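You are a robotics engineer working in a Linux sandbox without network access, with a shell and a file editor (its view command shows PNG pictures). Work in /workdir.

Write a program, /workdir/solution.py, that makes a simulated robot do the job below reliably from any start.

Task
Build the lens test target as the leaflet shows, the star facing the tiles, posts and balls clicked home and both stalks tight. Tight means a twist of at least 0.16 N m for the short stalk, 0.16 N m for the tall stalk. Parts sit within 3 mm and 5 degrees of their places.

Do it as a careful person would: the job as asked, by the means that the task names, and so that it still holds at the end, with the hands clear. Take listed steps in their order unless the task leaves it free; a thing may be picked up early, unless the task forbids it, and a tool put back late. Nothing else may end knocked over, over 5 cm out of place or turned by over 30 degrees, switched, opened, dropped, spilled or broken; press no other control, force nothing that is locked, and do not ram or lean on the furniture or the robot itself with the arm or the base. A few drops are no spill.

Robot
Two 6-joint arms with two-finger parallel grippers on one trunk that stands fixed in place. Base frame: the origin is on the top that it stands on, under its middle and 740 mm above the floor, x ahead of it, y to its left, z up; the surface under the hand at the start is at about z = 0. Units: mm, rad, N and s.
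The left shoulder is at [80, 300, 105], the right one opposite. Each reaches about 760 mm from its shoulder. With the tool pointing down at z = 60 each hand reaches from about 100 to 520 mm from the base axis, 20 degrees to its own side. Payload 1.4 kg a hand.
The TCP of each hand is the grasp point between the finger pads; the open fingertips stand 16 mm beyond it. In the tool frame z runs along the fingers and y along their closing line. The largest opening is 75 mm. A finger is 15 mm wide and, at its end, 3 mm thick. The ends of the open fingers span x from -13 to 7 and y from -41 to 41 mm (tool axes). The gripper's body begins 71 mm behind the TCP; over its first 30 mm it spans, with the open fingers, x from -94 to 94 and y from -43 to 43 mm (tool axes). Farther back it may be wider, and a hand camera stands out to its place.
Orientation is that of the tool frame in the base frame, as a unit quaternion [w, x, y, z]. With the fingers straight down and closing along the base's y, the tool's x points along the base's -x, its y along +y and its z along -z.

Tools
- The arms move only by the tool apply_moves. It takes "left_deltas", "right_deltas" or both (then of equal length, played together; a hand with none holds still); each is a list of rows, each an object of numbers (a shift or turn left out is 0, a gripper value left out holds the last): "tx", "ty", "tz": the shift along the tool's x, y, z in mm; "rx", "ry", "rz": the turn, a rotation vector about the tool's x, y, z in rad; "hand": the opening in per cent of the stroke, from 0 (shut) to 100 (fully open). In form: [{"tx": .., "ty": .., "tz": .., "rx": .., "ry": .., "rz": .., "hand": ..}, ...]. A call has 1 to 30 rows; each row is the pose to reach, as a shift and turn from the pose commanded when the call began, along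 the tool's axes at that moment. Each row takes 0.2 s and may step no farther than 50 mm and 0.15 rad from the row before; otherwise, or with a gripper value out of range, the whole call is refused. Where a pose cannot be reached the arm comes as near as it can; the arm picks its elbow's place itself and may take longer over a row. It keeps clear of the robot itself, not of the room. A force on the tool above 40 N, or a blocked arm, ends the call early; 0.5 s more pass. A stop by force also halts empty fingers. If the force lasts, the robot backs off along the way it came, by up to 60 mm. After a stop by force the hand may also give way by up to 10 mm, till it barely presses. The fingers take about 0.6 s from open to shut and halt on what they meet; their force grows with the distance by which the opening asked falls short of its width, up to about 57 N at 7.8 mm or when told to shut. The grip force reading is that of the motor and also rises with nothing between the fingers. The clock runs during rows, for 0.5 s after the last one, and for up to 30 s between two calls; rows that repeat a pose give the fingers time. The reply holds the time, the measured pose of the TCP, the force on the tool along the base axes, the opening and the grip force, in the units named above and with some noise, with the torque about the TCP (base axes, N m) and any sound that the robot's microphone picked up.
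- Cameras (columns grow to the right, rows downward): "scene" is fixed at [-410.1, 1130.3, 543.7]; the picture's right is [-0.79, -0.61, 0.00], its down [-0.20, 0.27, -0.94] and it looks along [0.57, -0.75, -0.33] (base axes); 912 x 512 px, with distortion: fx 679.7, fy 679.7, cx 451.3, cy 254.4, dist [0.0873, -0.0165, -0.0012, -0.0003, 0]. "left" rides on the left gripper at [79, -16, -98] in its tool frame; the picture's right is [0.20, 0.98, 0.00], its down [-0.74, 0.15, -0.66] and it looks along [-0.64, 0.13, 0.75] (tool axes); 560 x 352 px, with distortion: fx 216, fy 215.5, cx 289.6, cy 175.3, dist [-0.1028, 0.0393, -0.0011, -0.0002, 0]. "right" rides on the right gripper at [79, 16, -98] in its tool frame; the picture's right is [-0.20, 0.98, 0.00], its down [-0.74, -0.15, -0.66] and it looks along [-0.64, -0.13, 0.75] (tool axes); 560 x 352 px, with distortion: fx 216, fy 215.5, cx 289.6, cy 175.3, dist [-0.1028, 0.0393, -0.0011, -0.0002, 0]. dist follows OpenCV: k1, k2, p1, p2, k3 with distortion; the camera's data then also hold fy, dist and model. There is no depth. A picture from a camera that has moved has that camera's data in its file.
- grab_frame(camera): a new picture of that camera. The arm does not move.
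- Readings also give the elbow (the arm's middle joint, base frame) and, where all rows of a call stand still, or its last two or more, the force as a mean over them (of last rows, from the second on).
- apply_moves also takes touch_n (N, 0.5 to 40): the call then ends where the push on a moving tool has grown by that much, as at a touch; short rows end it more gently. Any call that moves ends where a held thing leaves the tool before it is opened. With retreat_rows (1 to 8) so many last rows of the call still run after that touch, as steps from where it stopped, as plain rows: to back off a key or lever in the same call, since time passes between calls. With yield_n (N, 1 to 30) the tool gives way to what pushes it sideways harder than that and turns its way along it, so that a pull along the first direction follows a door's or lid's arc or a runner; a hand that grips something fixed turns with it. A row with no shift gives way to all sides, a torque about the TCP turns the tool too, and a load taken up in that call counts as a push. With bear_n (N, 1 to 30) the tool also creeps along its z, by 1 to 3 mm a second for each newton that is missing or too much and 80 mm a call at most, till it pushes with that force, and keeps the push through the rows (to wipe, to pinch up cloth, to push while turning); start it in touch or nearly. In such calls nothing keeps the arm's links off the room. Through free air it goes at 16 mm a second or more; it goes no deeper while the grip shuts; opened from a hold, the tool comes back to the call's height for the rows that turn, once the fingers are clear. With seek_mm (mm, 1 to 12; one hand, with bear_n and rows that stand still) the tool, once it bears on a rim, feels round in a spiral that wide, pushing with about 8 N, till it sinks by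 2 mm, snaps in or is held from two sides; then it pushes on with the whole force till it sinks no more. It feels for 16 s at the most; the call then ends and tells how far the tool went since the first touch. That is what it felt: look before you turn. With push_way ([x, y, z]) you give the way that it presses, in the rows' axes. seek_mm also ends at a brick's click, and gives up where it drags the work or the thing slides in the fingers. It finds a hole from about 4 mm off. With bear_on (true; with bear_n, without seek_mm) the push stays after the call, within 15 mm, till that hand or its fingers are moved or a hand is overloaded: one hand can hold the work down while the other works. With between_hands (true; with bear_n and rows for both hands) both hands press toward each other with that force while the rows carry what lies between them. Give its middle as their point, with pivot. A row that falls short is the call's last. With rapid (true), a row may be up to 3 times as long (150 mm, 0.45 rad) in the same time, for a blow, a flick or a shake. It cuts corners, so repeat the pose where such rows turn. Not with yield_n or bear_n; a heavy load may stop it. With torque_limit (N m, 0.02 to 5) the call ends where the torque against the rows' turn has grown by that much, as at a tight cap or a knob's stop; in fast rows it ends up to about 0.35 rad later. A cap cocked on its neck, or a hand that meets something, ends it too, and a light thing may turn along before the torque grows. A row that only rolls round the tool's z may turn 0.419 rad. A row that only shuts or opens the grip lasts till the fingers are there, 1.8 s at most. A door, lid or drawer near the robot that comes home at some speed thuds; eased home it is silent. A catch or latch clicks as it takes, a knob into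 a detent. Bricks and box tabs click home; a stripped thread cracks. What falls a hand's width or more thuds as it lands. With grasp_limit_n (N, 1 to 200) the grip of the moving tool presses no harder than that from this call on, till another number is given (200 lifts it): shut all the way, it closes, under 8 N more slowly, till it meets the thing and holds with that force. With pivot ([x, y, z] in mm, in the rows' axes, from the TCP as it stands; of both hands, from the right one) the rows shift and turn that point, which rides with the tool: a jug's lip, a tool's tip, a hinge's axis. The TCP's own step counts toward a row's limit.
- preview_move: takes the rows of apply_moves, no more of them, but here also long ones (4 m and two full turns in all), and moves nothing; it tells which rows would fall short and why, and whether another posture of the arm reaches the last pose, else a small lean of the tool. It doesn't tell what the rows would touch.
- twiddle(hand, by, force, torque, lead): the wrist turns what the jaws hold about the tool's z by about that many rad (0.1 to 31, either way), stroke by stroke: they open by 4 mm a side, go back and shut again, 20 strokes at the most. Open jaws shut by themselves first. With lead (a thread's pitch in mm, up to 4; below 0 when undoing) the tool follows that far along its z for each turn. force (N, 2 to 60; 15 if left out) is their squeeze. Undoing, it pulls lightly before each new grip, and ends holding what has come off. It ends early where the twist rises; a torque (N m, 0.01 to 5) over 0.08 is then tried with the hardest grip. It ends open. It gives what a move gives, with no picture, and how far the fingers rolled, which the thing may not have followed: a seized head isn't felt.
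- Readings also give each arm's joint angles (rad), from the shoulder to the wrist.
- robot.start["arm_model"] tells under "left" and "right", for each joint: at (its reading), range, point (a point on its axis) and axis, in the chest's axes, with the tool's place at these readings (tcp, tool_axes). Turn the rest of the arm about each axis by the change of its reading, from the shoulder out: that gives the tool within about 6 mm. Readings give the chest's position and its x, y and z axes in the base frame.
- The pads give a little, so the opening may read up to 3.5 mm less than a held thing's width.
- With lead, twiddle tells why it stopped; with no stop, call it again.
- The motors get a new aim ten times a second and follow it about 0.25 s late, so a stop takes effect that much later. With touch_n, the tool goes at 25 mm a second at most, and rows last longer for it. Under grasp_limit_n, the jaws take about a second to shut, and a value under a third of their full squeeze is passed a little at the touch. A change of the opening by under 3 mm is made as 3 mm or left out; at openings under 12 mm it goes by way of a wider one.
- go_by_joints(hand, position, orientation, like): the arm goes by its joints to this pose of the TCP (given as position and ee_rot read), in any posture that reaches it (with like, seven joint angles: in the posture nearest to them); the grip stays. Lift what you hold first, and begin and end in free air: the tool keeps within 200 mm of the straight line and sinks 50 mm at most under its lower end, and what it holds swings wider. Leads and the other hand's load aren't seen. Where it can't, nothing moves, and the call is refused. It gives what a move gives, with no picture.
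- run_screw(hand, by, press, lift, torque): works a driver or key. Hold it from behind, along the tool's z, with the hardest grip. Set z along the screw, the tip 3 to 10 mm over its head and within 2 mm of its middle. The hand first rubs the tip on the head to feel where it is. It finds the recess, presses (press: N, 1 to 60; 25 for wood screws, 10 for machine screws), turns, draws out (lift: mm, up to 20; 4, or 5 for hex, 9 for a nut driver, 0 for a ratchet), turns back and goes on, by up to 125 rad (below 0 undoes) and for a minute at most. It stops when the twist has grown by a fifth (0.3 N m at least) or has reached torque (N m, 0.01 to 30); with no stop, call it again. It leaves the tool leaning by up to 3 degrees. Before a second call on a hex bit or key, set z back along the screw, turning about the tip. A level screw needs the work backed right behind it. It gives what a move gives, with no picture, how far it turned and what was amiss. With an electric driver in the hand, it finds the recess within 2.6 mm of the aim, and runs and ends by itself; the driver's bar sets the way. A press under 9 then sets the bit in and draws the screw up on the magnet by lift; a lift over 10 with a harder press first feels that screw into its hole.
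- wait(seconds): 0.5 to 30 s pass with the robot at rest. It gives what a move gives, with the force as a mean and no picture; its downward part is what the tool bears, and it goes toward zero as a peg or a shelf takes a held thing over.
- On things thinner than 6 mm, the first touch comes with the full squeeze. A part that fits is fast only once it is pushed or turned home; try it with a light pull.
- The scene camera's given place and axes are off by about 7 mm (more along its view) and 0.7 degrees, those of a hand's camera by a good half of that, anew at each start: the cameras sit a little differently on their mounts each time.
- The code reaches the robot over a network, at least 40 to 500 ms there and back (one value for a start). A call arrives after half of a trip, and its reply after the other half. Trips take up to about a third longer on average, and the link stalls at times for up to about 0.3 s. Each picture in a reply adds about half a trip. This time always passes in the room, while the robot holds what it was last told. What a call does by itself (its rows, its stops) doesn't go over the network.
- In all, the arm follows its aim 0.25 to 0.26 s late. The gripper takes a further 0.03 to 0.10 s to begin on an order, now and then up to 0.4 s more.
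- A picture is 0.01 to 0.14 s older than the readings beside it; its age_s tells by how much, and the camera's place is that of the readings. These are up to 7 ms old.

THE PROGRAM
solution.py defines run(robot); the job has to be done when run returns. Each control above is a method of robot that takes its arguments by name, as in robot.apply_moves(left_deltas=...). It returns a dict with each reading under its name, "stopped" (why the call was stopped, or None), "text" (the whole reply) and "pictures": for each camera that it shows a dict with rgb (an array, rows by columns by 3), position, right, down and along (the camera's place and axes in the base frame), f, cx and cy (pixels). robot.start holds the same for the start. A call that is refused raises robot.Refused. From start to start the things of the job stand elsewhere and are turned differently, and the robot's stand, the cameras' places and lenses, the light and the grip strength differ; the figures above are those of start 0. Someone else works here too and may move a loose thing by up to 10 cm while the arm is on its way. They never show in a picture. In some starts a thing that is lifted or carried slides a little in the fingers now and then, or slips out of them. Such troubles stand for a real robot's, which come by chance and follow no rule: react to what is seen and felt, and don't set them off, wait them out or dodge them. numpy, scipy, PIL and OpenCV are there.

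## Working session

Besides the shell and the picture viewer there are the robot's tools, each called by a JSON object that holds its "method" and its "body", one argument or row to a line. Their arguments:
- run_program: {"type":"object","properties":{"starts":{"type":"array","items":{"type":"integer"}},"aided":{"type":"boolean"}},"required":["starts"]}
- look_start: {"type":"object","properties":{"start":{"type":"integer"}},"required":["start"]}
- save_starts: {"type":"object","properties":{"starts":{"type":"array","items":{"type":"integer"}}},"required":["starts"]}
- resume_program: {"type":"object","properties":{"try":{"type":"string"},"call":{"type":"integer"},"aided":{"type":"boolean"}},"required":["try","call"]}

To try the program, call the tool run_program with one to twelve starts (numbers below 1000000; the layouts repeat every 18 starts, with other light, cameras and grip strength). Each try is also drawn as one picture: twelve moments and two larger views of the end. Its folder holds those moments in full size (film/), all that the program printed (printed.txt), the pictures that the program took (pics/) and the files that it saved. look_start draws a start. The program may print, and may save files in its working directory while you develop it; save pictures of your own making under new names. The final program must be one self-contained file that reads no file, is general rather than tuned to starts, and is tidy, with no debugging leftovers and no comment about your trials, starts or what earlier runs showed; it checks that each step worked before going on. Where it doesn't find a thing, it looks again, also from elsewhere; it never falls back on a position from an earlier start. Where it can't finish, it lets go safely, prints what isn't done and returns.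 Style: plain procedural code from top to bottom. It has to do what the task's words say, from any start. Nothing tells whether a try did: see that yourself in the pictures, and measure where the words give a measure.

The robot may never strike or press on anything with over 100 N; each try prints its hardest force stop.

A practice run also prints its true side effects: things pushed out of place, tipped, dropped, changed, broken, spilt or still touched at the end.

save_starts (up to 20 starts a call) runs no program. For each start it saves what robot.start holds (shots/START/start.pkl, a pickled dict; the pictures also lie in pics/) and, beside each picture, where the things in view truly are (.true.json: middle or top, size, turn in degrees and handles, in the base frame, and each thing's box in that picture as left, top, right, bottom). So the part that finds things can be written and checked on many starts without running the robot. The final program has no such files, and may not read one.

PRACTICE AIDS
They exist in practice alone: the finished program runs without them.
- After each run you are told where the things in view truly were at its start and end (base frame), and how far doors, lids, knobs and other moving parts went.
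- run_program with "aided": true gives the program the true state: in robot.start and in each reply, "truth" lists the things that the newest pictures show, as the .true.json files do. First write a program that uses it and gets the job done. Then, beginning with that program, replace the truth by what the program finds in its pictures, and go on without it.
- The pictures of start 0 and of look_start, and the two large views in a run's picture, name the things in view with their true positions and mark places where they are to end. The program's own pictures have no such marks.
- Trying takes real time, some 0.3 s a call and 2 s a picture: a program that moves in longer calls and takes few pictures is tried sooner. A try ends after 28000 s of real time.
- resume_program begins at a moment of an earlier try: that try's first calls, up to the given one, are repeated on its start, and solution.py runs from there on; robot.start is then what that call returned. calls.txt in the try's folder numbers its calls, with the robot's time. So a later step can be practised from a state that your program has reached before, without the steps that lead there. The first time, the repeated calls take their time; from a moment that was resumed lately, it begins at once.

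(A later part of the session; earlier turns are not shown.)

```bash
cd /workdir; cat src/10_geometry.py src/20_solids.py src/40_vision.py
```

```text
"""Builds the lens test target: tiles, posts, star chart, rail, ramp, stalks and balls, in the leaflet's order.

Poses are 4x4 matrices, lengths are in mm and angles in rad. The hand cameras fit edge models of the
parts; the target base serves as the gauge against which the soft arms' readings are corrected.
"""
import itertools
from types import SimpleNamespace as Record

import cv2
import numpy as np
from scipy.spatial import ConvexHull
from scipy.spatial.transform import Rotation

DEG = np.pi / 180
EX, EY, EZ = np.eye(3)
SIDE = {"left": 1, "right": -1}
OTHER = {"left": "right", "right": "left"}


class Failed(Exception):
    """A step did not work; the text says why."""


# ---------------------------------------------------------------- poses

def unit(v):
    return v / (np.linalg.norm(v, axis=-1, keepdims=True) + 1e-12)


def turn(rotvec):
    """Rotation matrices of rotation vectors."""
    rotvec = np.asarray(rotvec, float)
    return Rotation.from_rotvec(rotvec.reshape(-1, 3)).as_matrix().reshape(rotvec.shape[:-1] + (3, 3))


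def pose(place=(0, 0, 0), rot=np.eye(3)):
    place = np.asarray(place, float)
    out = np.zeros(np.broadcast_shapes(place.shape[:-1], rot.shape[:-2]) + (4, 4))
    out[..., :3, :3], out[..., :3, 3], out[..., 3, 3] = rot, place, 1
    return out


def spin(axis, angle):
    """Poses turned about an axis through the origin."""
    return pose(rot=turn(np.multiply.outer(angle, axis)))


def inverse(at):
    rot = np.swapaxes(at[..., :3, :3], -1, -2)
    return pose(-(rot @ at[..., :3, 3:])[..., 0], rot)


def carry(at, points):
    """Points given in the frame of a pose, in the outer frame."""
    points = np.asarray(points, float)
    shift = at[..., :3, 3] if points.ndim == 1 else at[..., None, :3, 3]
    return points @ np.swapaxes(at[..., :3, :3], -1, -2) + shift


def nudge(at, step):
    """A pose shifted by step[:3] and turned about its own origin by step[3:], both in outer axes."""
    step = np.asarray(step, float)
    return pose(at[..., :3, 3] + step[..., :3], turn(step[..., 3:]) @ at[..., :3, :3])


def gap(goal, at):
    """The step that nudges one pose onto another."""
    rot = goal[..., :3, :3] @ np.swapaxes(at[..., :3, :3], -1, -2)
    rotvec = Rotation.from_matrix(rot.reshape(-1, 3, 3)).as_rotvec().reshape(rot.shape[:-2] + (3,))
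    return np.concatenate([goal[..., :3, 3] - at[..., :3, 3], rotvec], -1)


def shifted(at, shift):
    return pose(shift) @ at


def swing(start, end):
    """The smallest rotation that takes one direction to another."""
    axis = np.cross(unit(start), unit(end))
    angle = np.arctan2(np.linalg.norm(axis, axis=-1), (unit(start) * unit(end)).sum(-1))
    return turn(unit(axis) * angle[..., None])


def heading(at):
    return np.arctan2(at[1, 0], at[0, 0])


def tilt(at):
    return np.arccos(np.clip(at[..., 2, 2], -1, 1))


# ---------------------------------------------------------------- arm kinematics

JOINT_LOW = np.array([-2.58, -1.535, 0.035, -1.535, -1.535, -2.059])
JOINT_HIGH = np.array([2.58, 2.059, 3.054, 1.535, 1.535, 2.059])
WRIST_TO_TCP = np.array([44.0, 0.0, 166.3])
DOWN = np.diag([-1.0, 1.0, -1.0])


def arm_foot(hand):
    return np.array([60.0, 300.0 * SIDE[hand], 0.0])


def arm_chain(hand, joints):
    """Tool pose, and a point and the axis of each joint."""
    yaw, pitch = joints[..., :1], np.cumsum(joints[..., 1:4], -1)[..., None]
    out, across = np.cos(yaw) * EX + np.sin(yaw) * EY, np.cos(yaw) * EY - np.sin(yaw) * EX
    along = np.sin(pitch) * out[..., None, :] + np.cos(pitch) * EZ
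    above = np.sin(pitch) * EZ - np.cos(pitch) * out[..., None, :]
    foot = arm_foot(hand) + 105 * EZ + 0 * out
    shoulder = foot + 20 * out
    elbow = shoulder + 264 * along[..., 0, :]
    knuckle = elbow + 245 * along[..., 1, :] + 60 * above[..., 1, :]
    wrist = knuckle + 74 * along[..., 2, :]
    rot = np.stack([above[..., 2, :], across, -along[..., 2, :]], -1)
    rot = rot @ turn(joints[..., 4:5] * EX) @ turn(joints[..., 5:] * EZ) @ DOWN
    points = np.stack([foot, shoulder, elbow, knuckle, wrist, wrist], -2)
    axes = np.stack([EZ + 0 * out, across, across, across, above[..., 2, :], -rot[..., 2]], -2)
    return pose(wrist + rot @ WRIST_TO_TCP, rot), points, axes


def arm_solve(hand, tool):
    """Joints for tool poses, and how far they keep from their ends (below 0: out of reach)."""
    wrist = carry(tool, -WRIST_TO_TCP) - arm_foot(hand) - 105 * EZ
    yaw = np.arctan2(wrist[..., 1], wrist[..., 0])
    rot = turn(-yaw[..., None] * EZ) @ tool[..., :3, :3] @ DOWN
    pitch = np.arctan2(rot[..., 0, 2], rot[..., 2, 2])
    out = np.hypot(wrist[..., 0], wrist[..., 1]) - 20 + 74 * np.sin(pitch)
    up = wrist[..., 2] + 74 * np.cos(pitch)
    fore = np.hypot(245, 60)
    stretch = (out ** 2 + up ** 2 - 264 ** 2 - fore ** 2) / (2 * 264 * fore)
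    bend = np.arccos(np.clip(stretch, -1, 1))
    shoulder = np.arctan2(out, up) - np.arctan2(fore * np.sin(bend), 264 + fore * np.cos(bend))
    elbow = bend + np.arctan2(60, 245)
    joints = np.stack([yaw, shoulder, elbow, (pitch - shoulder - elbow) % (2 * np.pi) - np.pi,
                       np.arcsin(np.clip(-rot[..., 1, 2], -1, 1)), np.arctan2(rot[..., 1, 0], rot[..., 1, 1])], -1)
    margin = np.minimum(joints - JOINT_LOW, JOINT_HIGH - joints).min(-1)
    return joints, np.minimum(margin, np.minimum(0.4 * (bend - 0.3), 0.5 * (1.35 - np.abs(joints[..., 4]))))


def read_joints(hand, reply):
    angle, side = reply[hand + "_joint angles"], SIDE[hand]
    coarse = np.array([-side * angle[0], angle[1], angle[3], angle[4], side * (angle[5] - np.pi / 2), side * angle[6]])
    tool = arm_chain(hand, coarse)[0]
    tool[:3, 3] = reply[hand + "_position"]
    fine = arm_solve(hand, tool)[0]
    return fine if np.abs(fine - coarse).max() < 0.01 else coarse


# The readings' errors: offset of the arm's foot (6), of the joints (6) and of the gripper (6),
# sag of each joint under its load (6) and play of the first joint (1).
FAULT_SPREAD = np.r_[8, 8, 8, [1.5 * DEG] * 3, [2 * DEG] * 6, 1.5, 1.5, 1.5, [0.5 * DEG] * 3,
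                     np.array([0.01, 0.1, 0.15, 0.7, 0.7, 0.01]) * DEG, 0.15 * DEG]


def joint_loads(hand, joints):
    """Rough gravity torques on the joints in N m."""
    tool, points, axes = arm_chain(hand, joints)
    centres = np.concatenate([(points[..., 1:4, :] + points[..., 2:5, :]) / 2,
                              carry(tool, [[-44, 0, -160], [-30, 0, -90]])], -2)
    weights = np.triu(np.ones((6, 5)), -1) * np.array([1.5, 1.0, 0.45, 0.4, 0.7]) * 9.81e-3
    lever = weights @ centres - weights.sum(1)[:, None] * points
    return (np.cross(lever, -EZ) * axes).sum(-1)


def joint_faults(arm, joints, play):
    return arm.fault[6:12] + arm.fault[18:24] * joint_loads(arm.name, joints) + arm.fault[24] * play * np.eye(6)[0]


def mounts(arm):
    """The corrections of the arm's foot (outer frame) and of its gripper (tool frame)."""
    foot = pose(arm_foot(arm.name))
    return nudge(foot, arm.fault[:6]) @ inverse(foot), nudge(np.eye(4), arm.fault[12:18])


def true_tool(arm, joints, play=0.0):
    """Where the tool truly is at these joint readings."""
    foot, gripper = mounts(arm)
    return foot @ arm_chain(arm.name, joints + joint_faults(arm, joints, play))[0] @ gripper


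def joints_for(arm, tool, play=0.0):
    """The joint readings that truly give these tool poses, and their margin."""
    foot, gripper = mounts(arm)
    joints, margin = arm_solve(arm.name, inverse(foot) @ tool @ inverse(gripper))
    joints = joints - joint_faults(arm, joints, play)
    return joints, np.minimum(margin, np.minimum(joints - JOINT_LOW, JOINT_HIGH - joints).min(-1))


def fault_slopes(arm, joints, play, point):
    """How the true pose at a point on the hand changes with each of the faults."""
    tool, points, axes = arm_chain(arm.name, joints + joint_faults(arm, joints, play))

    def hinge(origin, axis):
        return np.hstack([np.cross(axis, point - origin), axis])

    def slide(axis):
        return np.hstack([axis, 0 * axis])

    own, rows = tool[:3, :3].T, hinge(points, axes)
    return np.vstack([slide(np.eye(3)), hinge(arm_foot(arm.name), np.eye(3)), rows, slide(own), hinge(tool[:3, 3], own),
                      rows * joint_loads(arm.name, joints)[:, None], rows[:1] * play]).T


# ---------------------------------------------------------------- solids and their edges

def edge_points(start, end, first, second, sharp, spacing):
    """Rows of point, direction, the two faces' normals and sharpness along an edge."""
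    length = np.linalg.norm(end - start)
    count = max(1, int(round(length / spacing)))
    inset = min(0.5, (1.0 + 0.5 * spacing) / length) if count > 1 else 0.5
    points = start + np.linspace(inset, 1 - inset, count)[:, None] * (end - start)
    return np.hstack([points, np.tile(np.r_[unit(np.cross(first, second)), first, second, sharp], (count, 1))])


def solid(corners, bevel=0.0, spacing=2.5, shade=0, colour=None):
    """A convex solid: the hull of the corners, grown by the bevel's radius.

    shade is 1 where the picture is known to be brighter beyond its outline, -1 where darker."""
    corners = np.asarray(corners, float)
    hull = ConvexHull(corners)
    planes, face = np.unique(hull.equations.round(5) + 0.0, axis=0, return_inverse=True)
    edges = []
    for i, j in itertools.product(range(len(face)), range(3)):
        first, second = planes[face[i], :3], planes[face[hull.neighbors[i, j]], :3]
        if face[i] < face[hull.neighbors[i, j]] and first @ second < 0.99999:
            start, end = corners[np.delete(hull.simplices[i], j)]
            edges.append(edge_points(start, end, first, second, first @ second < 0.6, spacing))
    return Record(planes=planes - [0, 0, 0, bevel], edges=np.vstack(edges), bevel=bevel, shade=shade, colour=colour,
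                  corners=corners, low=corners.min(0) - bevel, high=corners.max(0) + bevel, ball=False)


def block(x, y, z, bevel=0.0, **more):
    return solid(list(itertools.product(*[(low + bevel, high - bevel) for low, high in (x, y, z)])), bevel, **more)


def ring(radius, z, centre=(0, 0), count=32):
    angle = np.arange(count) * 2 * np.pi / count
    return np.c_[centre[0] + radius * np.cos(angle), centre[1] + radius * np.sin(angle), np.full(count, z)]


def drum(profile, centre=(0, 0), bevel=0.0, **more):
    """A turned solid about z from pairs of height and radius."""
    heights = np.clip([z for z, _ in profile], profile[0][0] + bevel, profile[-1][0] - bevel)
    count = 32 if profile[0][1] > 5 else 16
    return solid(np.vstack([ring(radius - bevel, z, centre, count) for z, (_, radius) in zip(heights, profile)]), bevel, **more)


def globe(z, radius, colour=None):
    centre = z * EZ
    return Record(planes=None, edges=np.zeros((0, 13)), bevel=radius, shade=0, colour=colour,
                  corners=centre[None], low=centre - radius, high=centre + radius, ball=True)


def rim(corners, depth, spacing=4.0):
    """The edge of a hollow in a top face; the corners run anticlockwise."""
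    corners = np.asarray(corners, float)
    edges = [edge_points(a, b, EZ, unit(np.cross(EZ, b - a)), 1, spacing) for a, b in zip(corners, np.roll(corners, -1, 0))]
    return Record(edges=np.vstack(edges), bevel=0.0, shade=-1, depth=depth)


def oblong(x, y, z, length, width):
    return np.array([[x + i * length / 2, y + j * width / 2, z] for i, j in ((1, -1), (1, 1), (-1, 1), (-1, -1))])


def shape(solids, rims=(), round_z=False):
    """A rigid thing made of solids; round_z tells that it looks the same however it is turned about its z."""
    pieces = list(solids) + list(rims)
    counts = [len(piece.edges) for piece in pieces]
    edges = np.vstack([piece.edges for piece in pieces])
    low, high = np.min([s.low for s in solids], 0), np.max([s.high for s in solids], 0)
    return Record(solids=list(solids), point=edges[:, :3], way=edges[:, 3:6], first=edges[:, 6:9], second=edges[:, 9:12],
                  sharp=edges[:, 12] > 0, bevel=np.repeat([piece.bevel for piece in pieces], counts),
                  shade=np.repeat([piece.shade for piece in pieces], counts),
                  depth=np.repeat([getattr(piece, "depth", 0.0) for piece in pieces], counts),
                  low=low, high=high, centre=(low + high) / 2, radius=np.linalg.norm(high - low) / 2, round_z=round_z)


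def outline(form, eye, focal):
    """The edges of a shape that face an eye in its own frame: points, directions, shades, and which are its contour."""
    sight = eye - form.point
    distance = np.linalg.norm(sight, axis=1)
    sight = sight / distance[:, None]
    first, second = (form.first * sight).sum(1), (form.second * sight).sum(1)
    contour = (first > 0) != (second > 0)
    keep = contour | ((np.minimum(first, second) > 0.15) & form.sharp)
    wall = second * form.depth * focal / distance
    keep = np.where(form.depth > 0, (first > 0.1) & ((wall < -0.4) | (wall > 1.8)), keep)
    way = (form.way * np.where(first > 0, 1, -1)[:, None])[keep]
    outward = np.where(contour[keep, None], unit(np.cross(way, sight[keep])), unit(form.first + form.second)[keep])
    shade = np.where(contour | (form.depth > 0), form.shade, 0)
    parts = [(form.point[keep] + form.bevel[keep, None] * outward, way, shade[keep], contour[keep])]
    for ball in form.solids:
        if ball.ball:
            sight = eye - ball.corners[0]
            sine = min(ball.bevel / np.linalg.norm(sight), 0.99)
            radial = ring(1, 0, count=56) @ swing(EZ, sight + 1e-6).T
            points = ball.corners[0] + ball.bevel * (radial * np.sqrt(1 - sine ** 2) + unit(sight) * sine)
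            parts.append((points, np.cross(unit(sight), radial), np.zeros(56), np.ones(56, bool)))
    return [np.concatenate(column) for column in zip(*parts)]


def screened(form, eye, points, grow):
    """Which points a shape, grown by so much, hides from an eye; all in the shape's frame."""
    rays = points - eye
    lengths = (rays * rays).sum(1)

    def passes(centre, radius):
        nearest = eye + rays * np.clip(rays @ (centre - eye) / lengths, 0, 1)[:, None]
        return ((nearest - centre) ** 2).sum(1) < radius ** 2

    hidden = np.zeros(len(points), bool)
    near = np.flatnonzero(passes(form.centre, form.radius + abs(grow)))
    for piece in form.solids if len(near) else ():
        if piece.ball:
            hidden |= passes(piece.corners[0], piece.bevel + grow)
            continue
        slope = rays[near] @ piece.planes[:, :3].T
        cut = (grow - piece.planes[:, 3] - piece.planes[:, :3] @ eye) / np.where(np.abs(slope) < 1e-9, 1e-9, slope)
        enter, leave = np.where(slope <= -1e-9, cut, 0).max(1), np.where(slope > -1e-9, cut, 1).min(1)
        hidden[near] |= np.maximum(enter, 0) < np.minimum(leave, 1)
    return hidden


# ---------------------------------------------------------------- fitting shapes to pictures

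def make_view(picture):
    axes = np.array([picture["right"], picture["down"], picture["along"]]).T
    return Record(rgb=np.asarray(picture["rgb"], np.float32), at=pose(picture["position"], Rotation.from_matrix(axes).as_matrix()),
                  lens=np.array([picture["f"], picture.get("fy", picture["f"]), picture["cx"], picture["cy"]], float),
                  bend=np.asarray(picture.get("dist", np.zeros(5)), float), screens=[])


def pixels(view, flat):
    """Pixels of points on the camera's plane at distance 1."""
    k1, k2, p1, p2, k3 = view.bend
    x, y = flat[..., 0], flat[..., 1]
    square = x * x + y * y
    gain = 1 + square * (k1 + square * (k2 + square * k3)) + 2 * (p1 * y + p2 * x)
    return np.stack([x * gain + p2 * square, y * gain + p1 * square], -1) * view.lens[:2] + view.lens[2:]


def project(view, points, border=4):
    """Pixels of points, and which of them lie in the picture."""
    local = (points - view.at[:3, 3]) @ view.at[:3, :3]
    flat = np.clip(local[..., :2] / np.maximum(local[..., 2:], 1), -2, 2)
    spots = pixels(view, flat)
    size = np.array(view.rgb.shape[1::-1])
    return spots, (local[..., 2] > 15) & ((spots > border) & (spots < size - 1 - border)).all(-1)


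def read_at(image, spots):
    """An image's values at any array of pixels."""
    flat = spots.reshape(-1, 2).astype(np.float32)
    padded = np.resize(flat, (len(flat) // 1024 + 1, 1024, 2)) if len(flat) else np.zeros((1, 1, 2), np.float32)
    values = cv2.remap(image, padded, None, cv2.INTER_LINEAR, borderMode=cv2.BORDER_REPLICATE)
    return values.reshape((-1,) + image.shape[2:])[:len(flat)].reshape(spots.shape[:-1] + image.shape[2:])


def unscreened(view, points, screens, grow=1.0):
    """Which points the camera sees past the screens (pairs of shape and pose)."""
    seen = np.ones(len(points), bool)
    for form, at in screens if len(points) else ():
        back = inverse(at)
        seen &= ~screened(form, carry(back, view.at[:3, 3]), carry(back, points), grow)
    return seen


def seen_edges(view, form, at, screens=()):
    """The edge points of a shape that a view should show, in the shape's frame."""
    eye = carry(inverse(at), view.at[:3, 3])
    points, ways, shades, contour = outline(form, eye, view.lens[0])
    keep = np.flatnonzero(project(view, carry(at, points))[1])
    if len(form.solids) > 1 and len(keep):
        keep = keep[~screened(form, eye, points[keep], -0.25)]
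    keep = keep[unscreened(view, carry(at, points[keep]), view.screens + list(screens))]
    return points[keep], ways[keep], shades[keep], contour[keep]


def find_edges(view, points, ways, shades, reach):
    """Searches across each expected edge. Gives the normal of the plane through the camera and the edge found,
    scaled so that it measures pixels, and a weight for how clear that edge is."""
    rot, focal = view.at[:3, :3], view.lens[0]
    local, ways = (points - view.at[:3, 3]) @ rot, ways @ rot
    flat = local[:, :2] / local[:, 2:]
    along = unit(ways[:, :2] - flat * ways[:, 2:])
    across = np.c_[-along[:, 1], along[:, 0]]
    offsets = np.arange(-reach - 1.5, reach + 1.51, 0.5)
    grid = across[:, None, None] * offsets[:, None, None] + along[:, None, None] * np.array([-1.2, 0, 1.2])[:, None]
    profile = read_at(view.rgb, pixels(view, flat[:, None, None] + grid / focal)).mean(2)
    slope = (profile[:, 4:] + profile[:, 3:-1] - profile[:, 1:-3] - profile[:, :-4]) / 2
    strength = np.where(shades[:, None] != 0, np.maximum(slope.mean(2) * shades[:, None], 0), np.sqrt((slope ** 2).mean(2)))
    middle, offsets = strength[:, 1:-1], offsets[3:-3]
    merit = ((middle >= strength[:, :-2]) & (middle > strength[:, 2:])) * np.sqrt(middle) * np.exp(-(offsets / reach) ** 2 / 1.3)
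    best, index = merit.argmax(1), np.arange(len(points))
    before, peak, after = (strength[index, best + k] for k in range(3))
    found = offsets[best] + np.clip(0.25 * (before - after) / np.minimum(before - 2 * peak + after, -1e-6), -0.5, 0.5)
    normals = np.c_[across, -(across * flat).sum(1) - found / focal] * focal / local[:, 2:]
    return normals @ rot.T, (merit.max(1) > 0) * np.clip((peak - 2.5) / 7, 0, 1)


def belief(shift, angle):
    """The information of a pose known to so many mm and degrees along the outer axes."""
    return np.diag(1 / np.r_[np.ones(3) * shift, np.ones(3) * angle * DEG] ** 2)


EDGE_NOISE = 0.7


def fit_shape(form, at, views, reaches, prior, anchor=None, screens=()):
    """Moves a shape until its edges meet those in the views, searching by each of the reaches (pixels) in turn.

    The prior ties it to the anchor (its first pose, if none is given). The result holds the pose, the
    information won from the pictures, the number of edge points in view and the share that was met."""
    anchor = at if anchor is None else anchor
    result = Record(at=at, info=np.zeros((6, 6)), count=0, support=0.0)
    for reach in reaches:
        rows = []
        for view in views:
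            points, ways, shades, _ = seen_edges(view, form, at, screens)
            if len(points) > 3:
                normals, weights = find_edges(view, carry(at, points), ways @ at[:3, :3].T, shades, reach)
                rows.append(np.c_[points, normals, normals @ view.at[:3, 3], weights])
        if not rows:
            return result
        rows = np.vstack(rows)
        points, normals, levels, weights = rows[:, :3], rows[:, 3:6], rows[:, 6], rows[:, 7]
        tie = prior
        if form.round_z:
            axis = np.r_[0, 0, 0, at[:3, 2]]
            anchor = pose(anchor[:3, 3], swing(at[:3, 2], anchor[:3, 2]) @ at[:3, :3])
            tie = prior + 1e8 * np.outer(axis, axis)
        for _ in range(3):
            levers = points @ at[:3, :3].T
            misses = ((levers + at[:3, 3]) * normals).sum(1) - levels
            slopes = np.c_[normals, np.cross(levers, normals)]
            trust = weights / (1 + (2.5 * misses / reach) ** 2) ** 2 / EDGE_NOISE ** 2
            info = slopes.T @ (slopes * trust[:, None])
            at = nudge(at, np.linalg.solve(info + tie, tie @ gap(anchor, at) - slopes.T @ (trust * misses)))
        result = Record(at=at, info=info, count=len(rows), support=np.mean(weights * np.exp(-(misses / 0.9) ** 2)))
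    return result
```

```bash
cd /workdir; cat dev/geo.py dev/viz.py dev/ex.py dev/fing1.py dev/build.py; cat dev/plate0.py dev/v0.py; python3 survey.py | head -60
```

```text
import numpy as np, cv2, pickle, json
def ray(cam,px):
    K=np.array([[cam['f'],0,cam['cx']],[0,cam.get('fy',cam['f']),cam['cy']],[0,0,1.]])
    p=cv2.undistortPointsIter(np.array(px,float).reshape(-1,1,2),K,np.array(cam['dist'],float),None,None,(3,50,1e-9)).reshape(-1,2)
    R=np.array([cam['right'],cam['down'],cam['along']]).T
    return (R@np.c_[p,np.ones(len(p))].T).T
def onz(cam,px,z):
    r=ray(cam,px); o=np.array(cam['position'])
    return o+r*((z-o[2])/r[:,2:3])
def proj(cam,P):
    R=np.array([cam['right'],cam['down'],cam['along']])
    q=(np.atleast_2d(P)-cam['position'])@R.T
    K=np.array([[cam['f'],0,cam['cx']],[0,cam.get('fy',cam['f']),cam['cy']],[0,0,1.]])
    return cv2.projectPoints(q.astype(float),np.zeros(3),np.zeros(3),K,np.array(cam['dist'],float))[0].reshape(-1,2)
def start(s): return pickle.load(open(f'/workdir/shots/{s}/start.pkl','rb'))
def tri(cams,pxs):
    A=np.zeros((3,3));b=np.zeros(3)
    for c,p in zip(cams,pxs):
        r=ray(c,p)[0]; r/=np.linalg.norm(r); M=np.eye(3)-np.outer(r,r); A+=M;b+=M@np.array(c['position'])
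    return np.linalg.solve(A,b)
from PIL import Image
def sheet(ims,cols,path='/tmp/a.png',scale=1,gain=1.0):
    ims=[np.asarray(i) for i in ims]
    h=max(i.shape[0] for i in ims);w=max(i.shape[1] for i in ims);rows=-(-len(ims)//cols)
    W=np.zeros((rows*h,cols*w,3),np.uint8)
    for k,i in enumerate(ims):
        if i.ndim==2: i=np.dstack([i]*3)
        W[k//cols*h:k//cols*h+i.shape[0],k%cols*w:k%cols*w+i.shape[1]]=i
    if gain!=1: W=(255*np.clip(W/255.*gain,0,1)**0.8).astype(np.uint8)
    if scale!=1: W=cv2.resize(W,None,fx=scale,fy=scale,interpolation=cv2.INTER_AREA if scale<1 else cv2.INTER_CUBIC)
    Image.fromarray(W).save(path)
def pics(run): return [e for e in pickle.load(open(f'/workdir/runs/{run}/log.pkl','rb')) if e[0]=='pic']
def zoom(im,box,z=4,step=10,gain=2.0):
    x0,y0,x1,y1=box
    a=(255*np.clip(im[y0:y1,x0:x1]/255.*gain,0,1)**0.7).astype(np.uint8)
    a=cv2.resize(a,None,fx=z,fy=z,interpolation=cv2.INTER_CUBIC)
    if step:
        for x in range(-(-x0//step)*step,x1,step):
            X=int((x-x0+.5)*z);cv2.line(a,(X,0),(X,5),(255,0,0),1)
            if x%(2*step)==0: cv2.putText(a,str(x),(X-12,17),0,0.4,(255,0,0),1)
        for y in range(-(-y0//step)*step,y1,step):
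            Y=int((y-y0+.5)*z);cv2.line(a,(0,Y),(5,Y),(255,0,0),1)
            if y%(2*step)==0: cv2.putText(a,str(y),(7,Y+4),0,0.4,(255,0,0),1)
    return a
import numpy as np,cv2,sol
from geo import sheet
np.set_printoptions(precision=2,suppress=True,linewidth=170)
def overlay(view,items,z=2,box=None,gain=1.4,around=None,half=70,raw=False,screens=()):
    a=(255*np.clip(view.rgb/255.*gain,0,1)**0.8).astype(np.uint8);o=np.zeros(2)
    if around is not None:
        u=sol.project(view,np.array(around,float))[0].round().astype(int);H,W=a.shape[:2]
        x=int(np.clip(u[0]-half,0,W-2*half));y=int(np.clip(u[1]-half,0,H-2*half));box=(x,y,x+2*half,y+2*half)
    if box: a=a[box[1]:box[3],box[0]:box[2]];o=np.array(box[:2])
    a=np.ascontiguousarray(cv2.resize(a,None,fx=z,fy=z,interpolation=cv2.INTER_CUBIC))
    cols=[(255,0,0),(0,255,0),(0,200,255),(255,0,255),(255,255,0)]
    for k,(form,at) in enumerate(items):
        keep=view.screens
        if raw: view.screens=[]
        P=sol.seen_edges(view,form,at,screens)[0];view.screens=keep
        for p in sol.project(view,sol.carry(at,P))[0]:
            cv2.circle(a,tuple(int(round(x)) for x in ((p-o+.5)*z-.5)*8),4 if z<3 else 7,cols[k%5],-1,cv2.LINE_AA,3)
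    return a
"""exploration helpers"""
import numpy as np, pickle, time
from scipy.spatial.transform import Rotation as Rot
np.set_printoptions(precision=2,suppress=True,linewidth=160)
def rotv(v): return Rot.from_rotvec(v).as_matrix()
def logm(R): return Rot.from_matrix(R).as_rotvec()
def R_of(q): return Rot.from_quat([q[1],q[2],q[3],q[0]]).as_matrix()
def Rx(a): return rotv([a,0,0])
def Ry(a): return rotv([0,a,0])
def Rz(a): return rotv([0,0,a])
DOWN=np.diag([-1.,1,-1]); SIDE={'left':1,'right':-1}
LO=np.array([-2.58,-1.535,0.035,-1.535,-1.535,-2.059]);HI=np.array([2.58,2.059,3.054,1.535,1.535,2.059])
def pose(yaw,pitch): return Rz(np.radians(yaw))@Ry(-np.radians(pitch))@DOWN
def joints(h,r):
    q=r[h+'_joint angles'];s=SIDE[h]
    return np.array([-s*q[0],q[1],q[3],q[4],s*(q[5]-np.pi/2),s*q[6]])
def fk(h,a):
    R=Rz(a[0]);p=np.array([60,300*SIDE[h],105.])+R@[20,0,0]
    R=R@Ry(a[1]);p=p+R@[0,0,264]
    R=R@Ry(a[2]-np.pi/2);p=p+R@[245,0,60]
    R=R@Ry(a[3]-np.pi/2);p=p+R@[0,0,-74]
    R=R@Rx(a[4])@Rz(a[5])@DOWN
    return p+R@[44,0,166.3],R
def ik(h,p,R):
    w=np.array(p)-R@[44,0,166.3]-[60,300*SIDE[h],105]
    a1=np.arctan2(w[1],w[0]);M=Rz(-a1)@R@DOWN
    a5=np.arcsin(np.clip(-M[1,2],-1,1));ph=np.arctan2(M[0,2],M[2,2]);a6=np.arctan2(M[1,0],M[1,1])
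    r=np.hypot(w[0],w[1])-20+74*np.sin(ph);z=w[2]+74*np.cos(ph)
    L=np.hypot(245,60);c=(r*r+z*z-264**2-L*L)/(2*264*L)
    if abs(c)>1: return None,-1
    e=np.arccos(c);a2=np.arctan2(r,z)-np.arctan2(L*np.sin(e),264+L*c);a3=e+np.arctan2(60,245)
    a=np.array([a1,a2,a3,(ph+np.pi-a2-a3+np.pi)%(2*np.pi)-np.pi,a5,a6])
    return a,min((a-LO).min(),(HI-a).min(),e-0.15)
def cam_in_tool(h):
    s=SIDE[h]
    return np.array([79,-16*s,-98.]),Rot.from_matrix(np.array([[0.2066*s,0.978,0],[-0.737,0.156*s,-0.657],[-0.643,0.135*s,0.754]]).T).as_matrix()
def look(h,P,eye,px=(289,90),near=None,zmin=60):
    """tool pose with the camera at eye and P at about pixel px"""
    c,Rc=cam_in_tool(h);d=np.array([(px[0]-289.6)/216,(px[1]-175.3)/216,1]);d=Rc@d/np.linalg.norm(d)
    v=np.array(P,float)-eye;v/=np.linalg.norm(v)
    R0=Rot.align_vectors([v],[d])[0].as_matrix();best=None
    for t in np.radians(np.arange(0,360,5)):
        R=rotv(v*t)@R0;p=eye-R@c;a,m=ik(h,p,R)
        if m<0.06 or p[2]<zmin: continue
        tips=p+(R@np.array([[0,45,16],[0,-45,16],[-90,70,-80],[-90,-70,-80]]).T).T
        if (tips[:,0]>495+0.27*tips[:,2]).any(): continue
        cost=np.abs(a-near).sum() if near is not None else np.abs(a[3:]).sum()
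        if best is None or cost<best[0]: best=(cost,p,R,a)
    return best and best[1:]
class Bot:
    def __init__(s,robot):
        s.r=robot;s.last=robot.start;s.log=[]
        s.cmd={h:(np.array(robot.start[h+'_position']),R_of(robot.start[h+'_ee_rot'])) for h in SIDE}
    def meas(s,h): return np.array(s.last[h+'_position']),R_of(s.last[h+'_ee_rot'])
    def rows(s,h,poses,hand=None,**k):
        while poses:
            p0,R0=s.cmd[h];part,poses=poses[:30],poses[30:]
            rows=[dict(zip(('tx','ty','tz','rx','ry','rz'),map(float,np.r_[R0.T@(p-p0),logm(R0.T@R)]))) for p,R in part]
            if hand is not None:
                for x in rows:x['hand']=hand
            r=s.r.apply_moves(**{h+'_deltas':rows},**k);s.last=r;s.cmd[h]=part[-1]
            s.log.append(('move',h,part[-1],{a:b for a,b in r.items()}))
            if r['stopped'] or 'out of reach' in r['text']:
                print('!!',r['stopped'],[l for l in r['text'].split('\n') if 'reach' in l]);s.cmd[h]=s.meas(h);break
        return r
    def line(s,h,p,R=None,step=30,**k):
        p0,R0=s.cmd[h];p=np.array(p,float);R=R0 if R is None else R;rv=logm(R0.T@R)
        n=int(max(1,np.ceil(np.linalg.norm(p-p0)/step),np.ceil(np.linalg.norm(rv)/0.12)))
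        return s.rows(h,[(p0+(p-p0)*i/n,R0@rotv(rv*i/n)) for i in range(1,n+1)],**k)
    def jmove(s,h,a,**k):
        a0=ik(h,*s.cmd[h])[0];a=np.array(a);n=int(np.ceil(max(np.abs(a-a0).sum()/0.12,np.abs(a-a0)[:3].sum()/0.06,1)))
        return s.rows(h,[fk(h,a0+(a-a0)*i/n) for i in range(1,n+1)],**k)
    def go(s,h,p,R,**k):
        a,m=ik(h,p,R)
        if m<0: print('no ik',p,m);return None
        return s.jmove(h,a,**k)
    def grab(s,c,tag=''):
        r=s.r.grab_frame(camera=c);pic=r['pictures'][c]
        s.log.append(('pic',c,tag,pic,dict(s.last,pictures=None),r.get('truth')));return pic
    def save(s): pickle.dump(s.log,open('log.pkl','wb'))
HANDPTS=np.array([[0,40,14],[0,-40,14],[-15,48,-15],[-15,-48,-15],[-30,58,-45],[-30,-58,-45],[-10,45,-70],[-10,-45,-70],[-70,70,-72],[-70,-70,-72],[-20,70,-72],[-20,-70,-72],[-44,0,-85],[-80,0,-85],[-5,0,-85],[-44,0,-130],[85,16,-100],[85,-16,-100],[40,0,-115]],float)
def clear(p,R,boxes):
    P=p+HANDPTS@R.T;d=min(P[:,2].min()-8,(525+0.27*P[:,2]-P[:,0]+1000*(np.abs(P[:,1]-boxes[0][0][1])>240)).min())
    for c,s in boxes:
        d=min(d,np.linalg.norm(np.maximum(np.abs(P-c)-s,0),axis=1).min())
    return d
def look2(h,P,eye,boxes,near,px=(289,100),gap=22):
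    c,Rc=cam_in_tool(h);d=np.array([(px[0]-289.6)/216,(px[1]-175.3)/216,1]);d=Rc@d/np.linalg.norm(d)
    v=np.array(P,float)-eye;v/=np.linalg.norm(v)
    R0=Rot.align_vectors([v],[d])[0].as_matrix();best=None
    for t in np.radians(np.arange(0,360,6)):
        R=rotv(v*t)@R0;p=eye-R@c;a,m=ik(h,p,R)
        if m<0.04 or clear(p,R,boxes)<gap: continue
        cost=np.abs(a-near).sum()
        if best is None or cost<best[0]: best=(cost,p,R,a)
    return best and best[1:]
def path_ok(h,a0,a1,boxes,gap=15):
    return all(clear(*fk(h,a0+(a1-a0)*t),boxes)>gap for t in np.linspace(0,1,25))
def travel(b,h,a,boxes):
    a0=ik(h,*b.cmd[h])[0]
    def up(a,k):
        u=a.copy();u[1]-=0.3*k;u[2]-=0.1*k;return np.clip(u,LO+.02,HI-.02)
    for k0,k1 in((0,0),(1,0),(0,1),(1,1),(2,2)):
        w=[a0,up(a0,k0),up(a,k1),a]
        if all(path_ok(h,w[i],w[i+1],boxes) for i in range(3)):
            for i in range(3):
                if np.abs(w[i]-w[i+1]).max()>1e-6: b.jmove(h,w[i+1])
            return True
    return False
from sol import *; from viz import *; from geo import start,pics
G=dict(xf=6.,zt=14.5,yt=2.5,xb=-8.5,zb=15.5,z1=-15,y1=6.4,xb1=-26,z2=-53,y2=24,xb2=-64,z3=-63,xb3=-94)
def finger(G,s):
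    g=Record(**G)
    tip=[(g.xf,0,g.zt),(g.xf,g.yt,g.zt),(g.xb,0,g.zb),(g.xb,g.yt,g.zb)]
    k1=[(g.xf,0,g.z1),(g.xf,g.y1,g.z1),(g.xb1,0,g.z1),(g.xb1,g.yt,g.z1)]
    k2=[(g.xf,0,g.z2),(g.xf,g.y2,g.z2),(g.xb2,0,g.z2),(g.xb2,g.y2*.6,g.z2)]
    k3=[(x,y,z) for x in(g.xf,g.xb3) for y in(0,g.y2) for z in(g.z3,-70)]
    return shape([solid(np.array(c)*[1,s,1],shade=1) for c in(tip+k1,k1+k2,k2+k3)])
if __name__=='__main__':
    ims=[]
    body=shape([block((-85,-3),(-48,48),(-90,-75)),drum([(-195,29),(-90,29)],(-44,0))])
    for s,h in((13,'left'),(9,'right'),(2,'left')):
        d=start(s);v=make_view(d['pictures']['scene']);T=arm_chain(h,read_joints(h,d))[0]
        both=shape([solid(p.corners+[0,k*37.5,0],shade=1) for k in(1,-1) for p in finger(G,k).solids]+body.solids)
        r=fit_shape(both,T,[v],(12,8,6,4,3,3),belief(10,2));print(r.support,gap(r.at,T))
        ims.append(overlay(v,[(both,r.at)],z=3,around=carry(r.at,[-20,0,-70]),half=110,gain=2.2))
    sheet(ims,3)
import glob,sys,os
src=''.join(open(f).read() for f in sorted(glob.glob('/workdir/src/[0-9]*.py')))
src=src.rstrip('\n')+'\n'
open('/workdir/dev/sol.py','w').write(src)
if len(sys.argv)>1:
    tail=''.join('\n\n'+open('/workdir/dev/'+t).read() for t in sys.argv[1:] if t!='final')
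    open('/workdir/solution.py','w').write(src+tail)
from v0 import *; from geo import pics,sheet; import pickle,sys
G0=dict(pw=29.6,px=46,py=46,x0=-28,y0=0,rx=-36,ry=-118,rl=102,rw=37.6,sx=80,sy=85,sa=25,sb=29,sh=16,th=16,L=200,W=300)
def model(G,cam):
    S=[]
    def add(segs,pol,kind,step=4):
        for a,b in segs:
            n=max(2,int(round(np.linalg.norm(b-a)/step)))
            S.append((a,b,pol,kind))
    for i in(-1,0,1):
        for j in(-1,0,1): add(rect(G['x0']+i*G['px'],G['y0']+j*G['py'],0,G['pw'],G['pw']),1,0)
    add(rect(G['rx'],G['ry'],0,G['rl'],G['rw']),1,0)
    add(rect(0,0,0,G['L'],G['W']),1,1);add(rect(0,0,-G['th'],G['L'],G['W']),1,2)
    for s in(-1,1):
        add(rect(G['sx'],s*G['sy'],G['sh'],G['sa'],G['sb']),1,3);add(rect(G['sx'],s*G['sy'],0,G['sa'],G['sb']),1,4)
    P=[];T=[];K=[]
    for k,(a,b,pol,kind) in enumerate(S):
        n=[6,40,40,5,5][kind] if not(36<=k<40) else 10
        u=np.linspace(0.13 if n<11 else 0.03,0.87 if n<11 else 0.97,n)[:,None];P.append(a+(b-a)*u);T.append(np.tile(unit(b-a),(n,1)));K+=[kind]*n
    return np.vstack(P),np.vstack(T),np.array(K)
def visible(P,T,K,C,f):
    out=np.cross(T,[0,0,1]);d=C-P;D=np.linalg.norm(d,axis=1);s=(out*d).sum(1)/D
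    wall=-s*6*f/D
    ok=np.select([K==0,K==1,K==2,K==3,K==4],[(wall<-0.5)|(wall>2.),s<-0.02,s>0.15,s<-0.05,s>0.05])
    q=P+d*((8-P[:,2])/d[:,2])[:,None]
    ok&=~((K<3)&(np.abs(q[:,0]-80)<22)&(np.abs(np.abs(q[:,1])-85)<24))
    return ok>0
def meas(v,h,Tc,G,reach):
    P,T,K=model(G,None);Pc=app(Tc,P);uv=project(v,Pc)
    ok=visible(P,T,K,inv(Tc)[:3,3],v['f'])&(Pc[:,2]>20)&(uv[:,0]>5)&(uv[:,0]<554)&(uv[:,1]>5)&(uv[:,1]<346)&~handmask(h,uv)
    idx=np.flatnonzero(ok)
    m,w,d=measure(v,Pc[idx],T[idx]@Tc[:3,:3].T,-np.ones(len(idx)),reach)
    return idx,m,w,P,K
def solve(v,Tc,P,m,w,sig):
    for it in range(4):
        Pc=app(Tc,P);k=v['f']/Pc[:,2];r=(m*Pc).sum(1)*k;J=np.c_[m,np.cross(Pc,m)]*k[:,None]
        W=w/(1+(r/sig)**2)**2;H=J.T@(J*W[:,None])
        Tc=twist(-np.linalg.solve(H+np.diag([1e-2]*3+[1e2]*3),J.T@(W*r)))@Tc
    return Tc,r,W,J
def fit(v,h,Tc,G,reaches=(12,8,5,3,2,2)):
    for reach in reaches:
        idx,m,w,P,K=meas(v,h,Tc,G,reach);Tc,r,W,J=solve(v,Tc,P[idx],m,w,reach/2.5)
    return Tc,idx,m,w,r,W,J
if __name__=='__main__':
    G=dict(G0);D=[]
    for run,h,B in(('004_start2','right',[380,-270,24]),('004_start3','left',[380,130,24])):
        for p in pics(run):
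            v=mkview(p[3]);T0=inv(v['T'])@frame(B);best=None
            for dx in([0,0,0],[.04,0,0],[-.04,0,0],[0,.04,0],[0,-.04,0]):
                Tc,idx,m,w,r,W,J=fit(v,h,twist(np.r_[0,0,0,dx])@T0,G);s=(w*(abs(r)<1)).mean()
                if best is None or s>best[0]:best=(s,Tc)
            D.append(dict(v=v,h=h,Tc=best[1],B=B,read=p[4],s=best[0],run=run))
    print(np.array([d['s'] for d in D]))
    keys=[k for k in G if k not in('L','W')]
    for it in range(5):
        H=np.zeros((len(keys),)*2);g=np.zeros(len(keys));P0=model(G,0)[0]
        dP=np.array([model({**G,k:G[k]+1},0)[0]-P0 for k in keys]);rs=[]
        for d in D:
            if d['s']<0.5: continue
            d['Tc'],idx,m,w,r,W,J=fit(d['v'],d['h'],d['Tc'],G,(2.5,2))
            Pc=app(d['Tc'],P0[idx]);A=np.einsum('knj,nj->nk',dP[:,idx],m@d['Tc'][:3,:3])*(216/Pc[:,2:])
            A=A-J@np.linalg.solve(J.T@(J*W[:,None]),J.T@(A*W[:,None]));H+=A.T@(A*W[:,None]);g+=A.T@(W*r);rs.append(r[w>.5])
        for k,x in zip(keys,-np.linalg.solve(H,g)):G[k]+=x
        print({k:round(float(x),2) for k,x in G.items()},np.median(np.abs(np.concatenate(rs))))
    pickle.dump((G,D),open('/tmp/plate.pkl','wb'))
    ims=[]
    for d in (D[6],D[8],D[40],D[50]):
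        idx,m,w,P,K=meas(d['v'],d['h'],d['Tc'],G,2);ims.append(draw(d['v'],[(project(d['v'],app(d['Tc'],P[idx])),(255,0,0))],z=1.6))
    sheet(ims,2)
import numpy as np, cv2
from scipy.spatial import ConvexHull
from scipy.spatial.transform import Rotation as Rot
np.set_printoptions(precision=2,suppress=True,linewidth=170)
def rotv(v): return cv2.Rodrigues(np.asarray(v,float))[0]
def logm(R): return Rot.from_matrix(R).as_rotvec()
def frame(p=(0,0,0),R=None):
    T=np.eye(4);T[:3,3]=p
    if R is not None:T[:3,:3]=R
    return T
def inv(T): return frame(-T[:3,:3].T@T[:3,3],T[:3,:3].T)
def app(T,P): return np.asarray(P,float)@T[:3,:3].T+T[:3,3]
def twist(x): return frame(x[:3],rotv(x[3:]))
def unit(v): return v/(np.linalg.norm(v,axis=-1,keepdims=True)+1e-12)
def mkview(pic):
    R=Rot.from_matrix(np.array([pic['right'],pic['down'],pic['along']]).T).as_matrix()
    return dict(rgb=pic['rgb'],img=pic['rgb'].astype(np.float32),f=pic['f'],fy=pic['fy'],c=(pic['cx'],pic['cy']),dist=np.array(pic['dist']),T=frame(pic['position'],R))
def pix(v,x):
    k1,k2,p1,p2,k3=v['dist'];a,b=x[...,0],x[...,1];r=a*a+b*b;g=1+r*(k1+r*(k2+r*k3))
    return np.stack([v['f']*(a*g+2*p1*a*b+p2*(r+2*a*a))+v['c'][0],v['fy']*(b*g+p1*(r+2*b*b)+2*p2*a*b)+v['c'][1]],-1)
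def project(v,Pc): return pix(v,Pc[...,:2]/np.maximum(Pc[...,2:],1e-3))
def sample(img,uv):
    uv=uv.astype(np.float32);sh=uv.shape[:-1];uv=uv.reshape(sh[0],-1,2)
    return cv2.remap(img,uv,None,cv2.INTER_LINEAR,borderMode=cv2.BORDER_REPLICATE).reshape(*sh,*img.shape[2:])
def measure(v,Pc,tc,pol,reach):
    """returns plane normals m, weights, offsets"""
    x=Pc[:,:2]/Pc[:,2:];t=unit(tc[:,:2]-x*tc[:,2:]);n=np.c_[t[:,1],-t[:,0]]
    s=np.arange(-reach-1.5,reach+1.51,0.5)
    X=x[:,None,None]+(n[:,None,None]*s[None,:,None,None]+t[:,None,None]*np.array([-1.3,0,1.3])[None,None,:,None])/v['f']
    I=sample(v['img'],pix(v,X)).mean(2)
    g=(I[:,4:]+I[:,3:-1]-I[:,1:-3]-I[:,:-4])/2;s=s[2:-2]
    e=np.where(pol[:,None]!=0,np.maximum(g.mean(2)*pol[:,None],0),np.sqrt((g*g).mean(2)))
    pk=(e[:,1:-1]>=e[:,:-2])&(e[:,1:-1]>e[:,2:])
    sc=pk*np.sqrt(e[:,1:-1])*np.exp(-0.5*(s[1:-1]/(0.8*reach))**2)
    k=sc.argmax(1)+1;i=np.arange(len(k));a,b,c=e[i,k-1],e[i,k],e[i,k+1]
    d=s[k]+0.25*(a-c)/np.minimum(a-2*b+c,-1e-6)*(sc.max(1)>0)
    w=(sc.max(1)>0)*np.clip((b-2)/8,0,1)
    return np.c_[n,-(n*x).sum(1)-d/v['f']],w,d
def rect(x,y,z,a,b):
    c=np.array([[x+a/2,y-b/2,z],[x+a/2,y+b/2,z],[x-a/2,y+b/2,z],[x-a/2,y-b/2,z]])
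    return [(c[i],c[(i+1)%4]) for i in range(4)]
def draw(v,sets,z=2,gain=1.4,box=None):
    a=(255*np.clip(v['rgb']/255.*gain,0,1)**0.8).astype(np.uint8);o=np.zeros(2)
    if box: a=a[box[1]:box[3],box[0]:box[2]];o=np.array(box[:2])
    a=cv2.resize(a,None,fx=z,fy=z,interpolation=cv2.INTER_CUBIC)
    for uv,col in sets:
        for p in uv:
            if np.abs(p).max()<3000: cv2.circle(a,tuple(int(round(x)) for x in ((p-o+.5)*z-.5)*8),5 if z<3 else 8,col,-1,cv2.LINE_AA,3)
    return a
def handmask(h,uv):
    u=uv[:,0] if h=='right' else 579-uv[:,0]
    from matplotlibless import inpoly
    return inpoly(u,uv[:,1])
== 0 [-410.1 1130.3  543.7] [399.3, 297.7, 124.5] [399.0, -297.5, 131.0]
   target base [380, 130, 24] [300, 200, 32] -90.0 0 [8.0, 40.0] 
   white tile [458, 528, 17]  34.0 0 [8.0, 26.0] 
   grey tile [237, 502, 17]  172.0 0 [8.0, 26.0] 
   black tile [396, 419, 17]  46.0 0 [8.0, 26.0] 
   teal tile [342, 393, 17]  -1.0 0 [8.0, 26.0] 
   purple tile [479, 346, 17]  67.0 0 [8.0, 26.0] 
   yellow tile [182, 414, 13]  172.0 21 [0.0, 27.0] 
   red tile [507, 429, 17]  -47.0 0 [8.0, 26.0] 
   green tile [395, 366, 17]  35.0 0 [8.0, 26.0] 
   blue tile [240, 277, 17]  -86.0 0 [8.0, 26.0] 
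   star chart [482, -140, 59] [158, 4, 102] -90.0 4 [8.0, 110.0] 
   orange rail [209, 82, 14] [200, 20, 12] 92.0 0 [8.0, 20.0] 
   focus ramp [387, -313, 40] [36, 100, 68] -5.0 7 [0.0, 79.0] 
   grooved post [420, -70, 74] [20, 16, 131] -90.0 0 [8.0, 139.0] 
   grooved post [420, -135, 74] [20, 16, 131] -90.0 0 [8.0, 139.0] 
   mirror ball [81, -147, 17] [38, 36, 45] -100.0 77 [-6.0, 39.0] 
== 1 [ -824.2 -1147.2   782.1] [399.0, 297.6, 111.2] [397.5, -295.4, 131.0]
   target base [380, -20, 24] [300, 200, 32] -90.0 0 [8.0, 40.0] 
   white tile [421, 333, 17]  170.0 0 [8.0, 26.0] 
   grey tile [229, 356, 17]  113.0 0 [8.0, 26.0] 
   black tile [525, 250, 14]  174.0 27 [-1.0, 28.0] 
   teal tile [261, 168, 17]  -76.0 0 [8.0, 26.0] 
   purple tile [486, 181, 17]  60.0 0 [8.0, 26.0] 
   yellow tile [265, 224, 17]  -94.0 0 [8.0, 26.0] 
   red tile [354, 236, 17]  -151.0 0 [8.0, 26.0] 
   green tile [201, 152, 17]  133.0 0 [8.0, 26.0] 
   blue tile [438, 406, 15]  47.0 22 [-1.0, 31.0] 
   star chart [482, -290, 59] [158, 4, 102] -90.0 4 [8.0, 110.0] 
   orange rail [219, -100, 14] [200, 20, 12] -88.0 0 [8.0, 20.0] 
   focus ramp [341, -393, 42] [36, 100, 68] 104.0 0 [8.0, 76.0] 
   grooved post [420, -220, 74] [20, 16, 131] -90.0 0 [8.0, 139.0] 
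   grooved post [420, -286, 74] [20, 16, 131] -87.0 1 [8.0, 139.0] 
   short stalk [345, -220, 35] [25, 25, 54] -90.0 0 [8.0, 62.0] 
== 2 [-203.2  587.4  511.4] [398.2, 297.5, 132.0] [158.3, -539.8, 131.2]
   target base [380, -270, 24] [300, 200, 32] -90.0 0 [8.0, 40.0] 
   white tile [331, -84, 17]  -70.0 0 [8.0, 26.0] 
   grey tile [225, 95, 17]  -42.0 0 [8.0, 26.0] 
   black tile [357, -12, 17]  107.0 0 [8.0, 26.0] 
   teal tile [224, -78, 17]  163.0 0 [8.0, 26.0] 
   purple tile [499, -56, 17]  -105.0 0 [8.0, 26.0] 
   yellow tile [243, 42, 17]  25.0 0 [8.0, 26.0] 
   red tile [231, -133, 17]  154.0 0 [8.0, 26.0] 
   green tile [443, 139, 17]  -62.0 0 [8.0, 26.0] 
   blue tile [407, 1, 17]  140.0 0 [8.0, 26.0] 
   star chart [482, -540, 59] [158, 4, 102] -90.0 4 [8.0, 110.0] 
   orange rail [184, -280, 13] [200, 20, 12] 115.0 7 [0.0, 25.0] 
   focus ramp [339, -650, 42] [36, 100, 68] -178.0 0 [8.0, 76.0] 
   grooved post [420, -470, 74] [20, 16, 131] -90.0 0 [8.0, 139.0] 
   grooved post [420, -535, 74] [20, 16, 131] -90.0 0 [8.0, 139.0] 
   short stalk [345, -470, 35] [25, 25, 54] -90.0 0 [8.0, 62.0] 
== 3 [1.4000e+01 3.0000e-01 1.0756e+03] [200.2, 520.9, 131.4] [399.4, -298.0, 131.1]
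   target base [380, 130, 24] [300, 200, 32] -90.0 0 [8.0, 40.0] 
   white tile [494, 440, 17]  69.0 0 [8.0, 26.0] 
   grey tile [240, 445, 17]  -98.0 0 [8.0, 26.0] 
   black tile [403, 453, 17]  167.0 0 [8.0, 26.0] 
   teal tile [481, 514, 17]  -101.0 0 [8.0, 26.0] 
   purple tile [378, 337, 17]  79.0 0 [8.0, 26.0] 
   yellow tile [127, 403, 9]  -90.0 0 [0.0, 18.0] 
   red tile [329, 335, 17]  101.0 0 [8.0, 26.0] Traceback (most recent call last):
  File "/workdir/survey.py", line 11, in <module>
    print('  ',t['name'],[int(x) for x in t['centre']],[int(x) for x in t['size']] if 'tile' not in t['name'] else '',t['yaw'],t['tilt'],t['foot_top_z'],ex or '')
    ~~~~~^^^^^^^^^^^^^^^^^^^^^^^^^^^^^^^^^^^^^^^^^^^^^^^^^^^^^^^^^^^^^^^^^^^^^^^^^^^^^^^^^^^^^^^^^^^^^^^^^^^^^^^^^^^^^^^^^^^^^^^^^^^^^^^^^^^^^^^^^^^^^^^^^^^^^^^^^
BrokenPipeError: [Errno 32] Broken pipe
```

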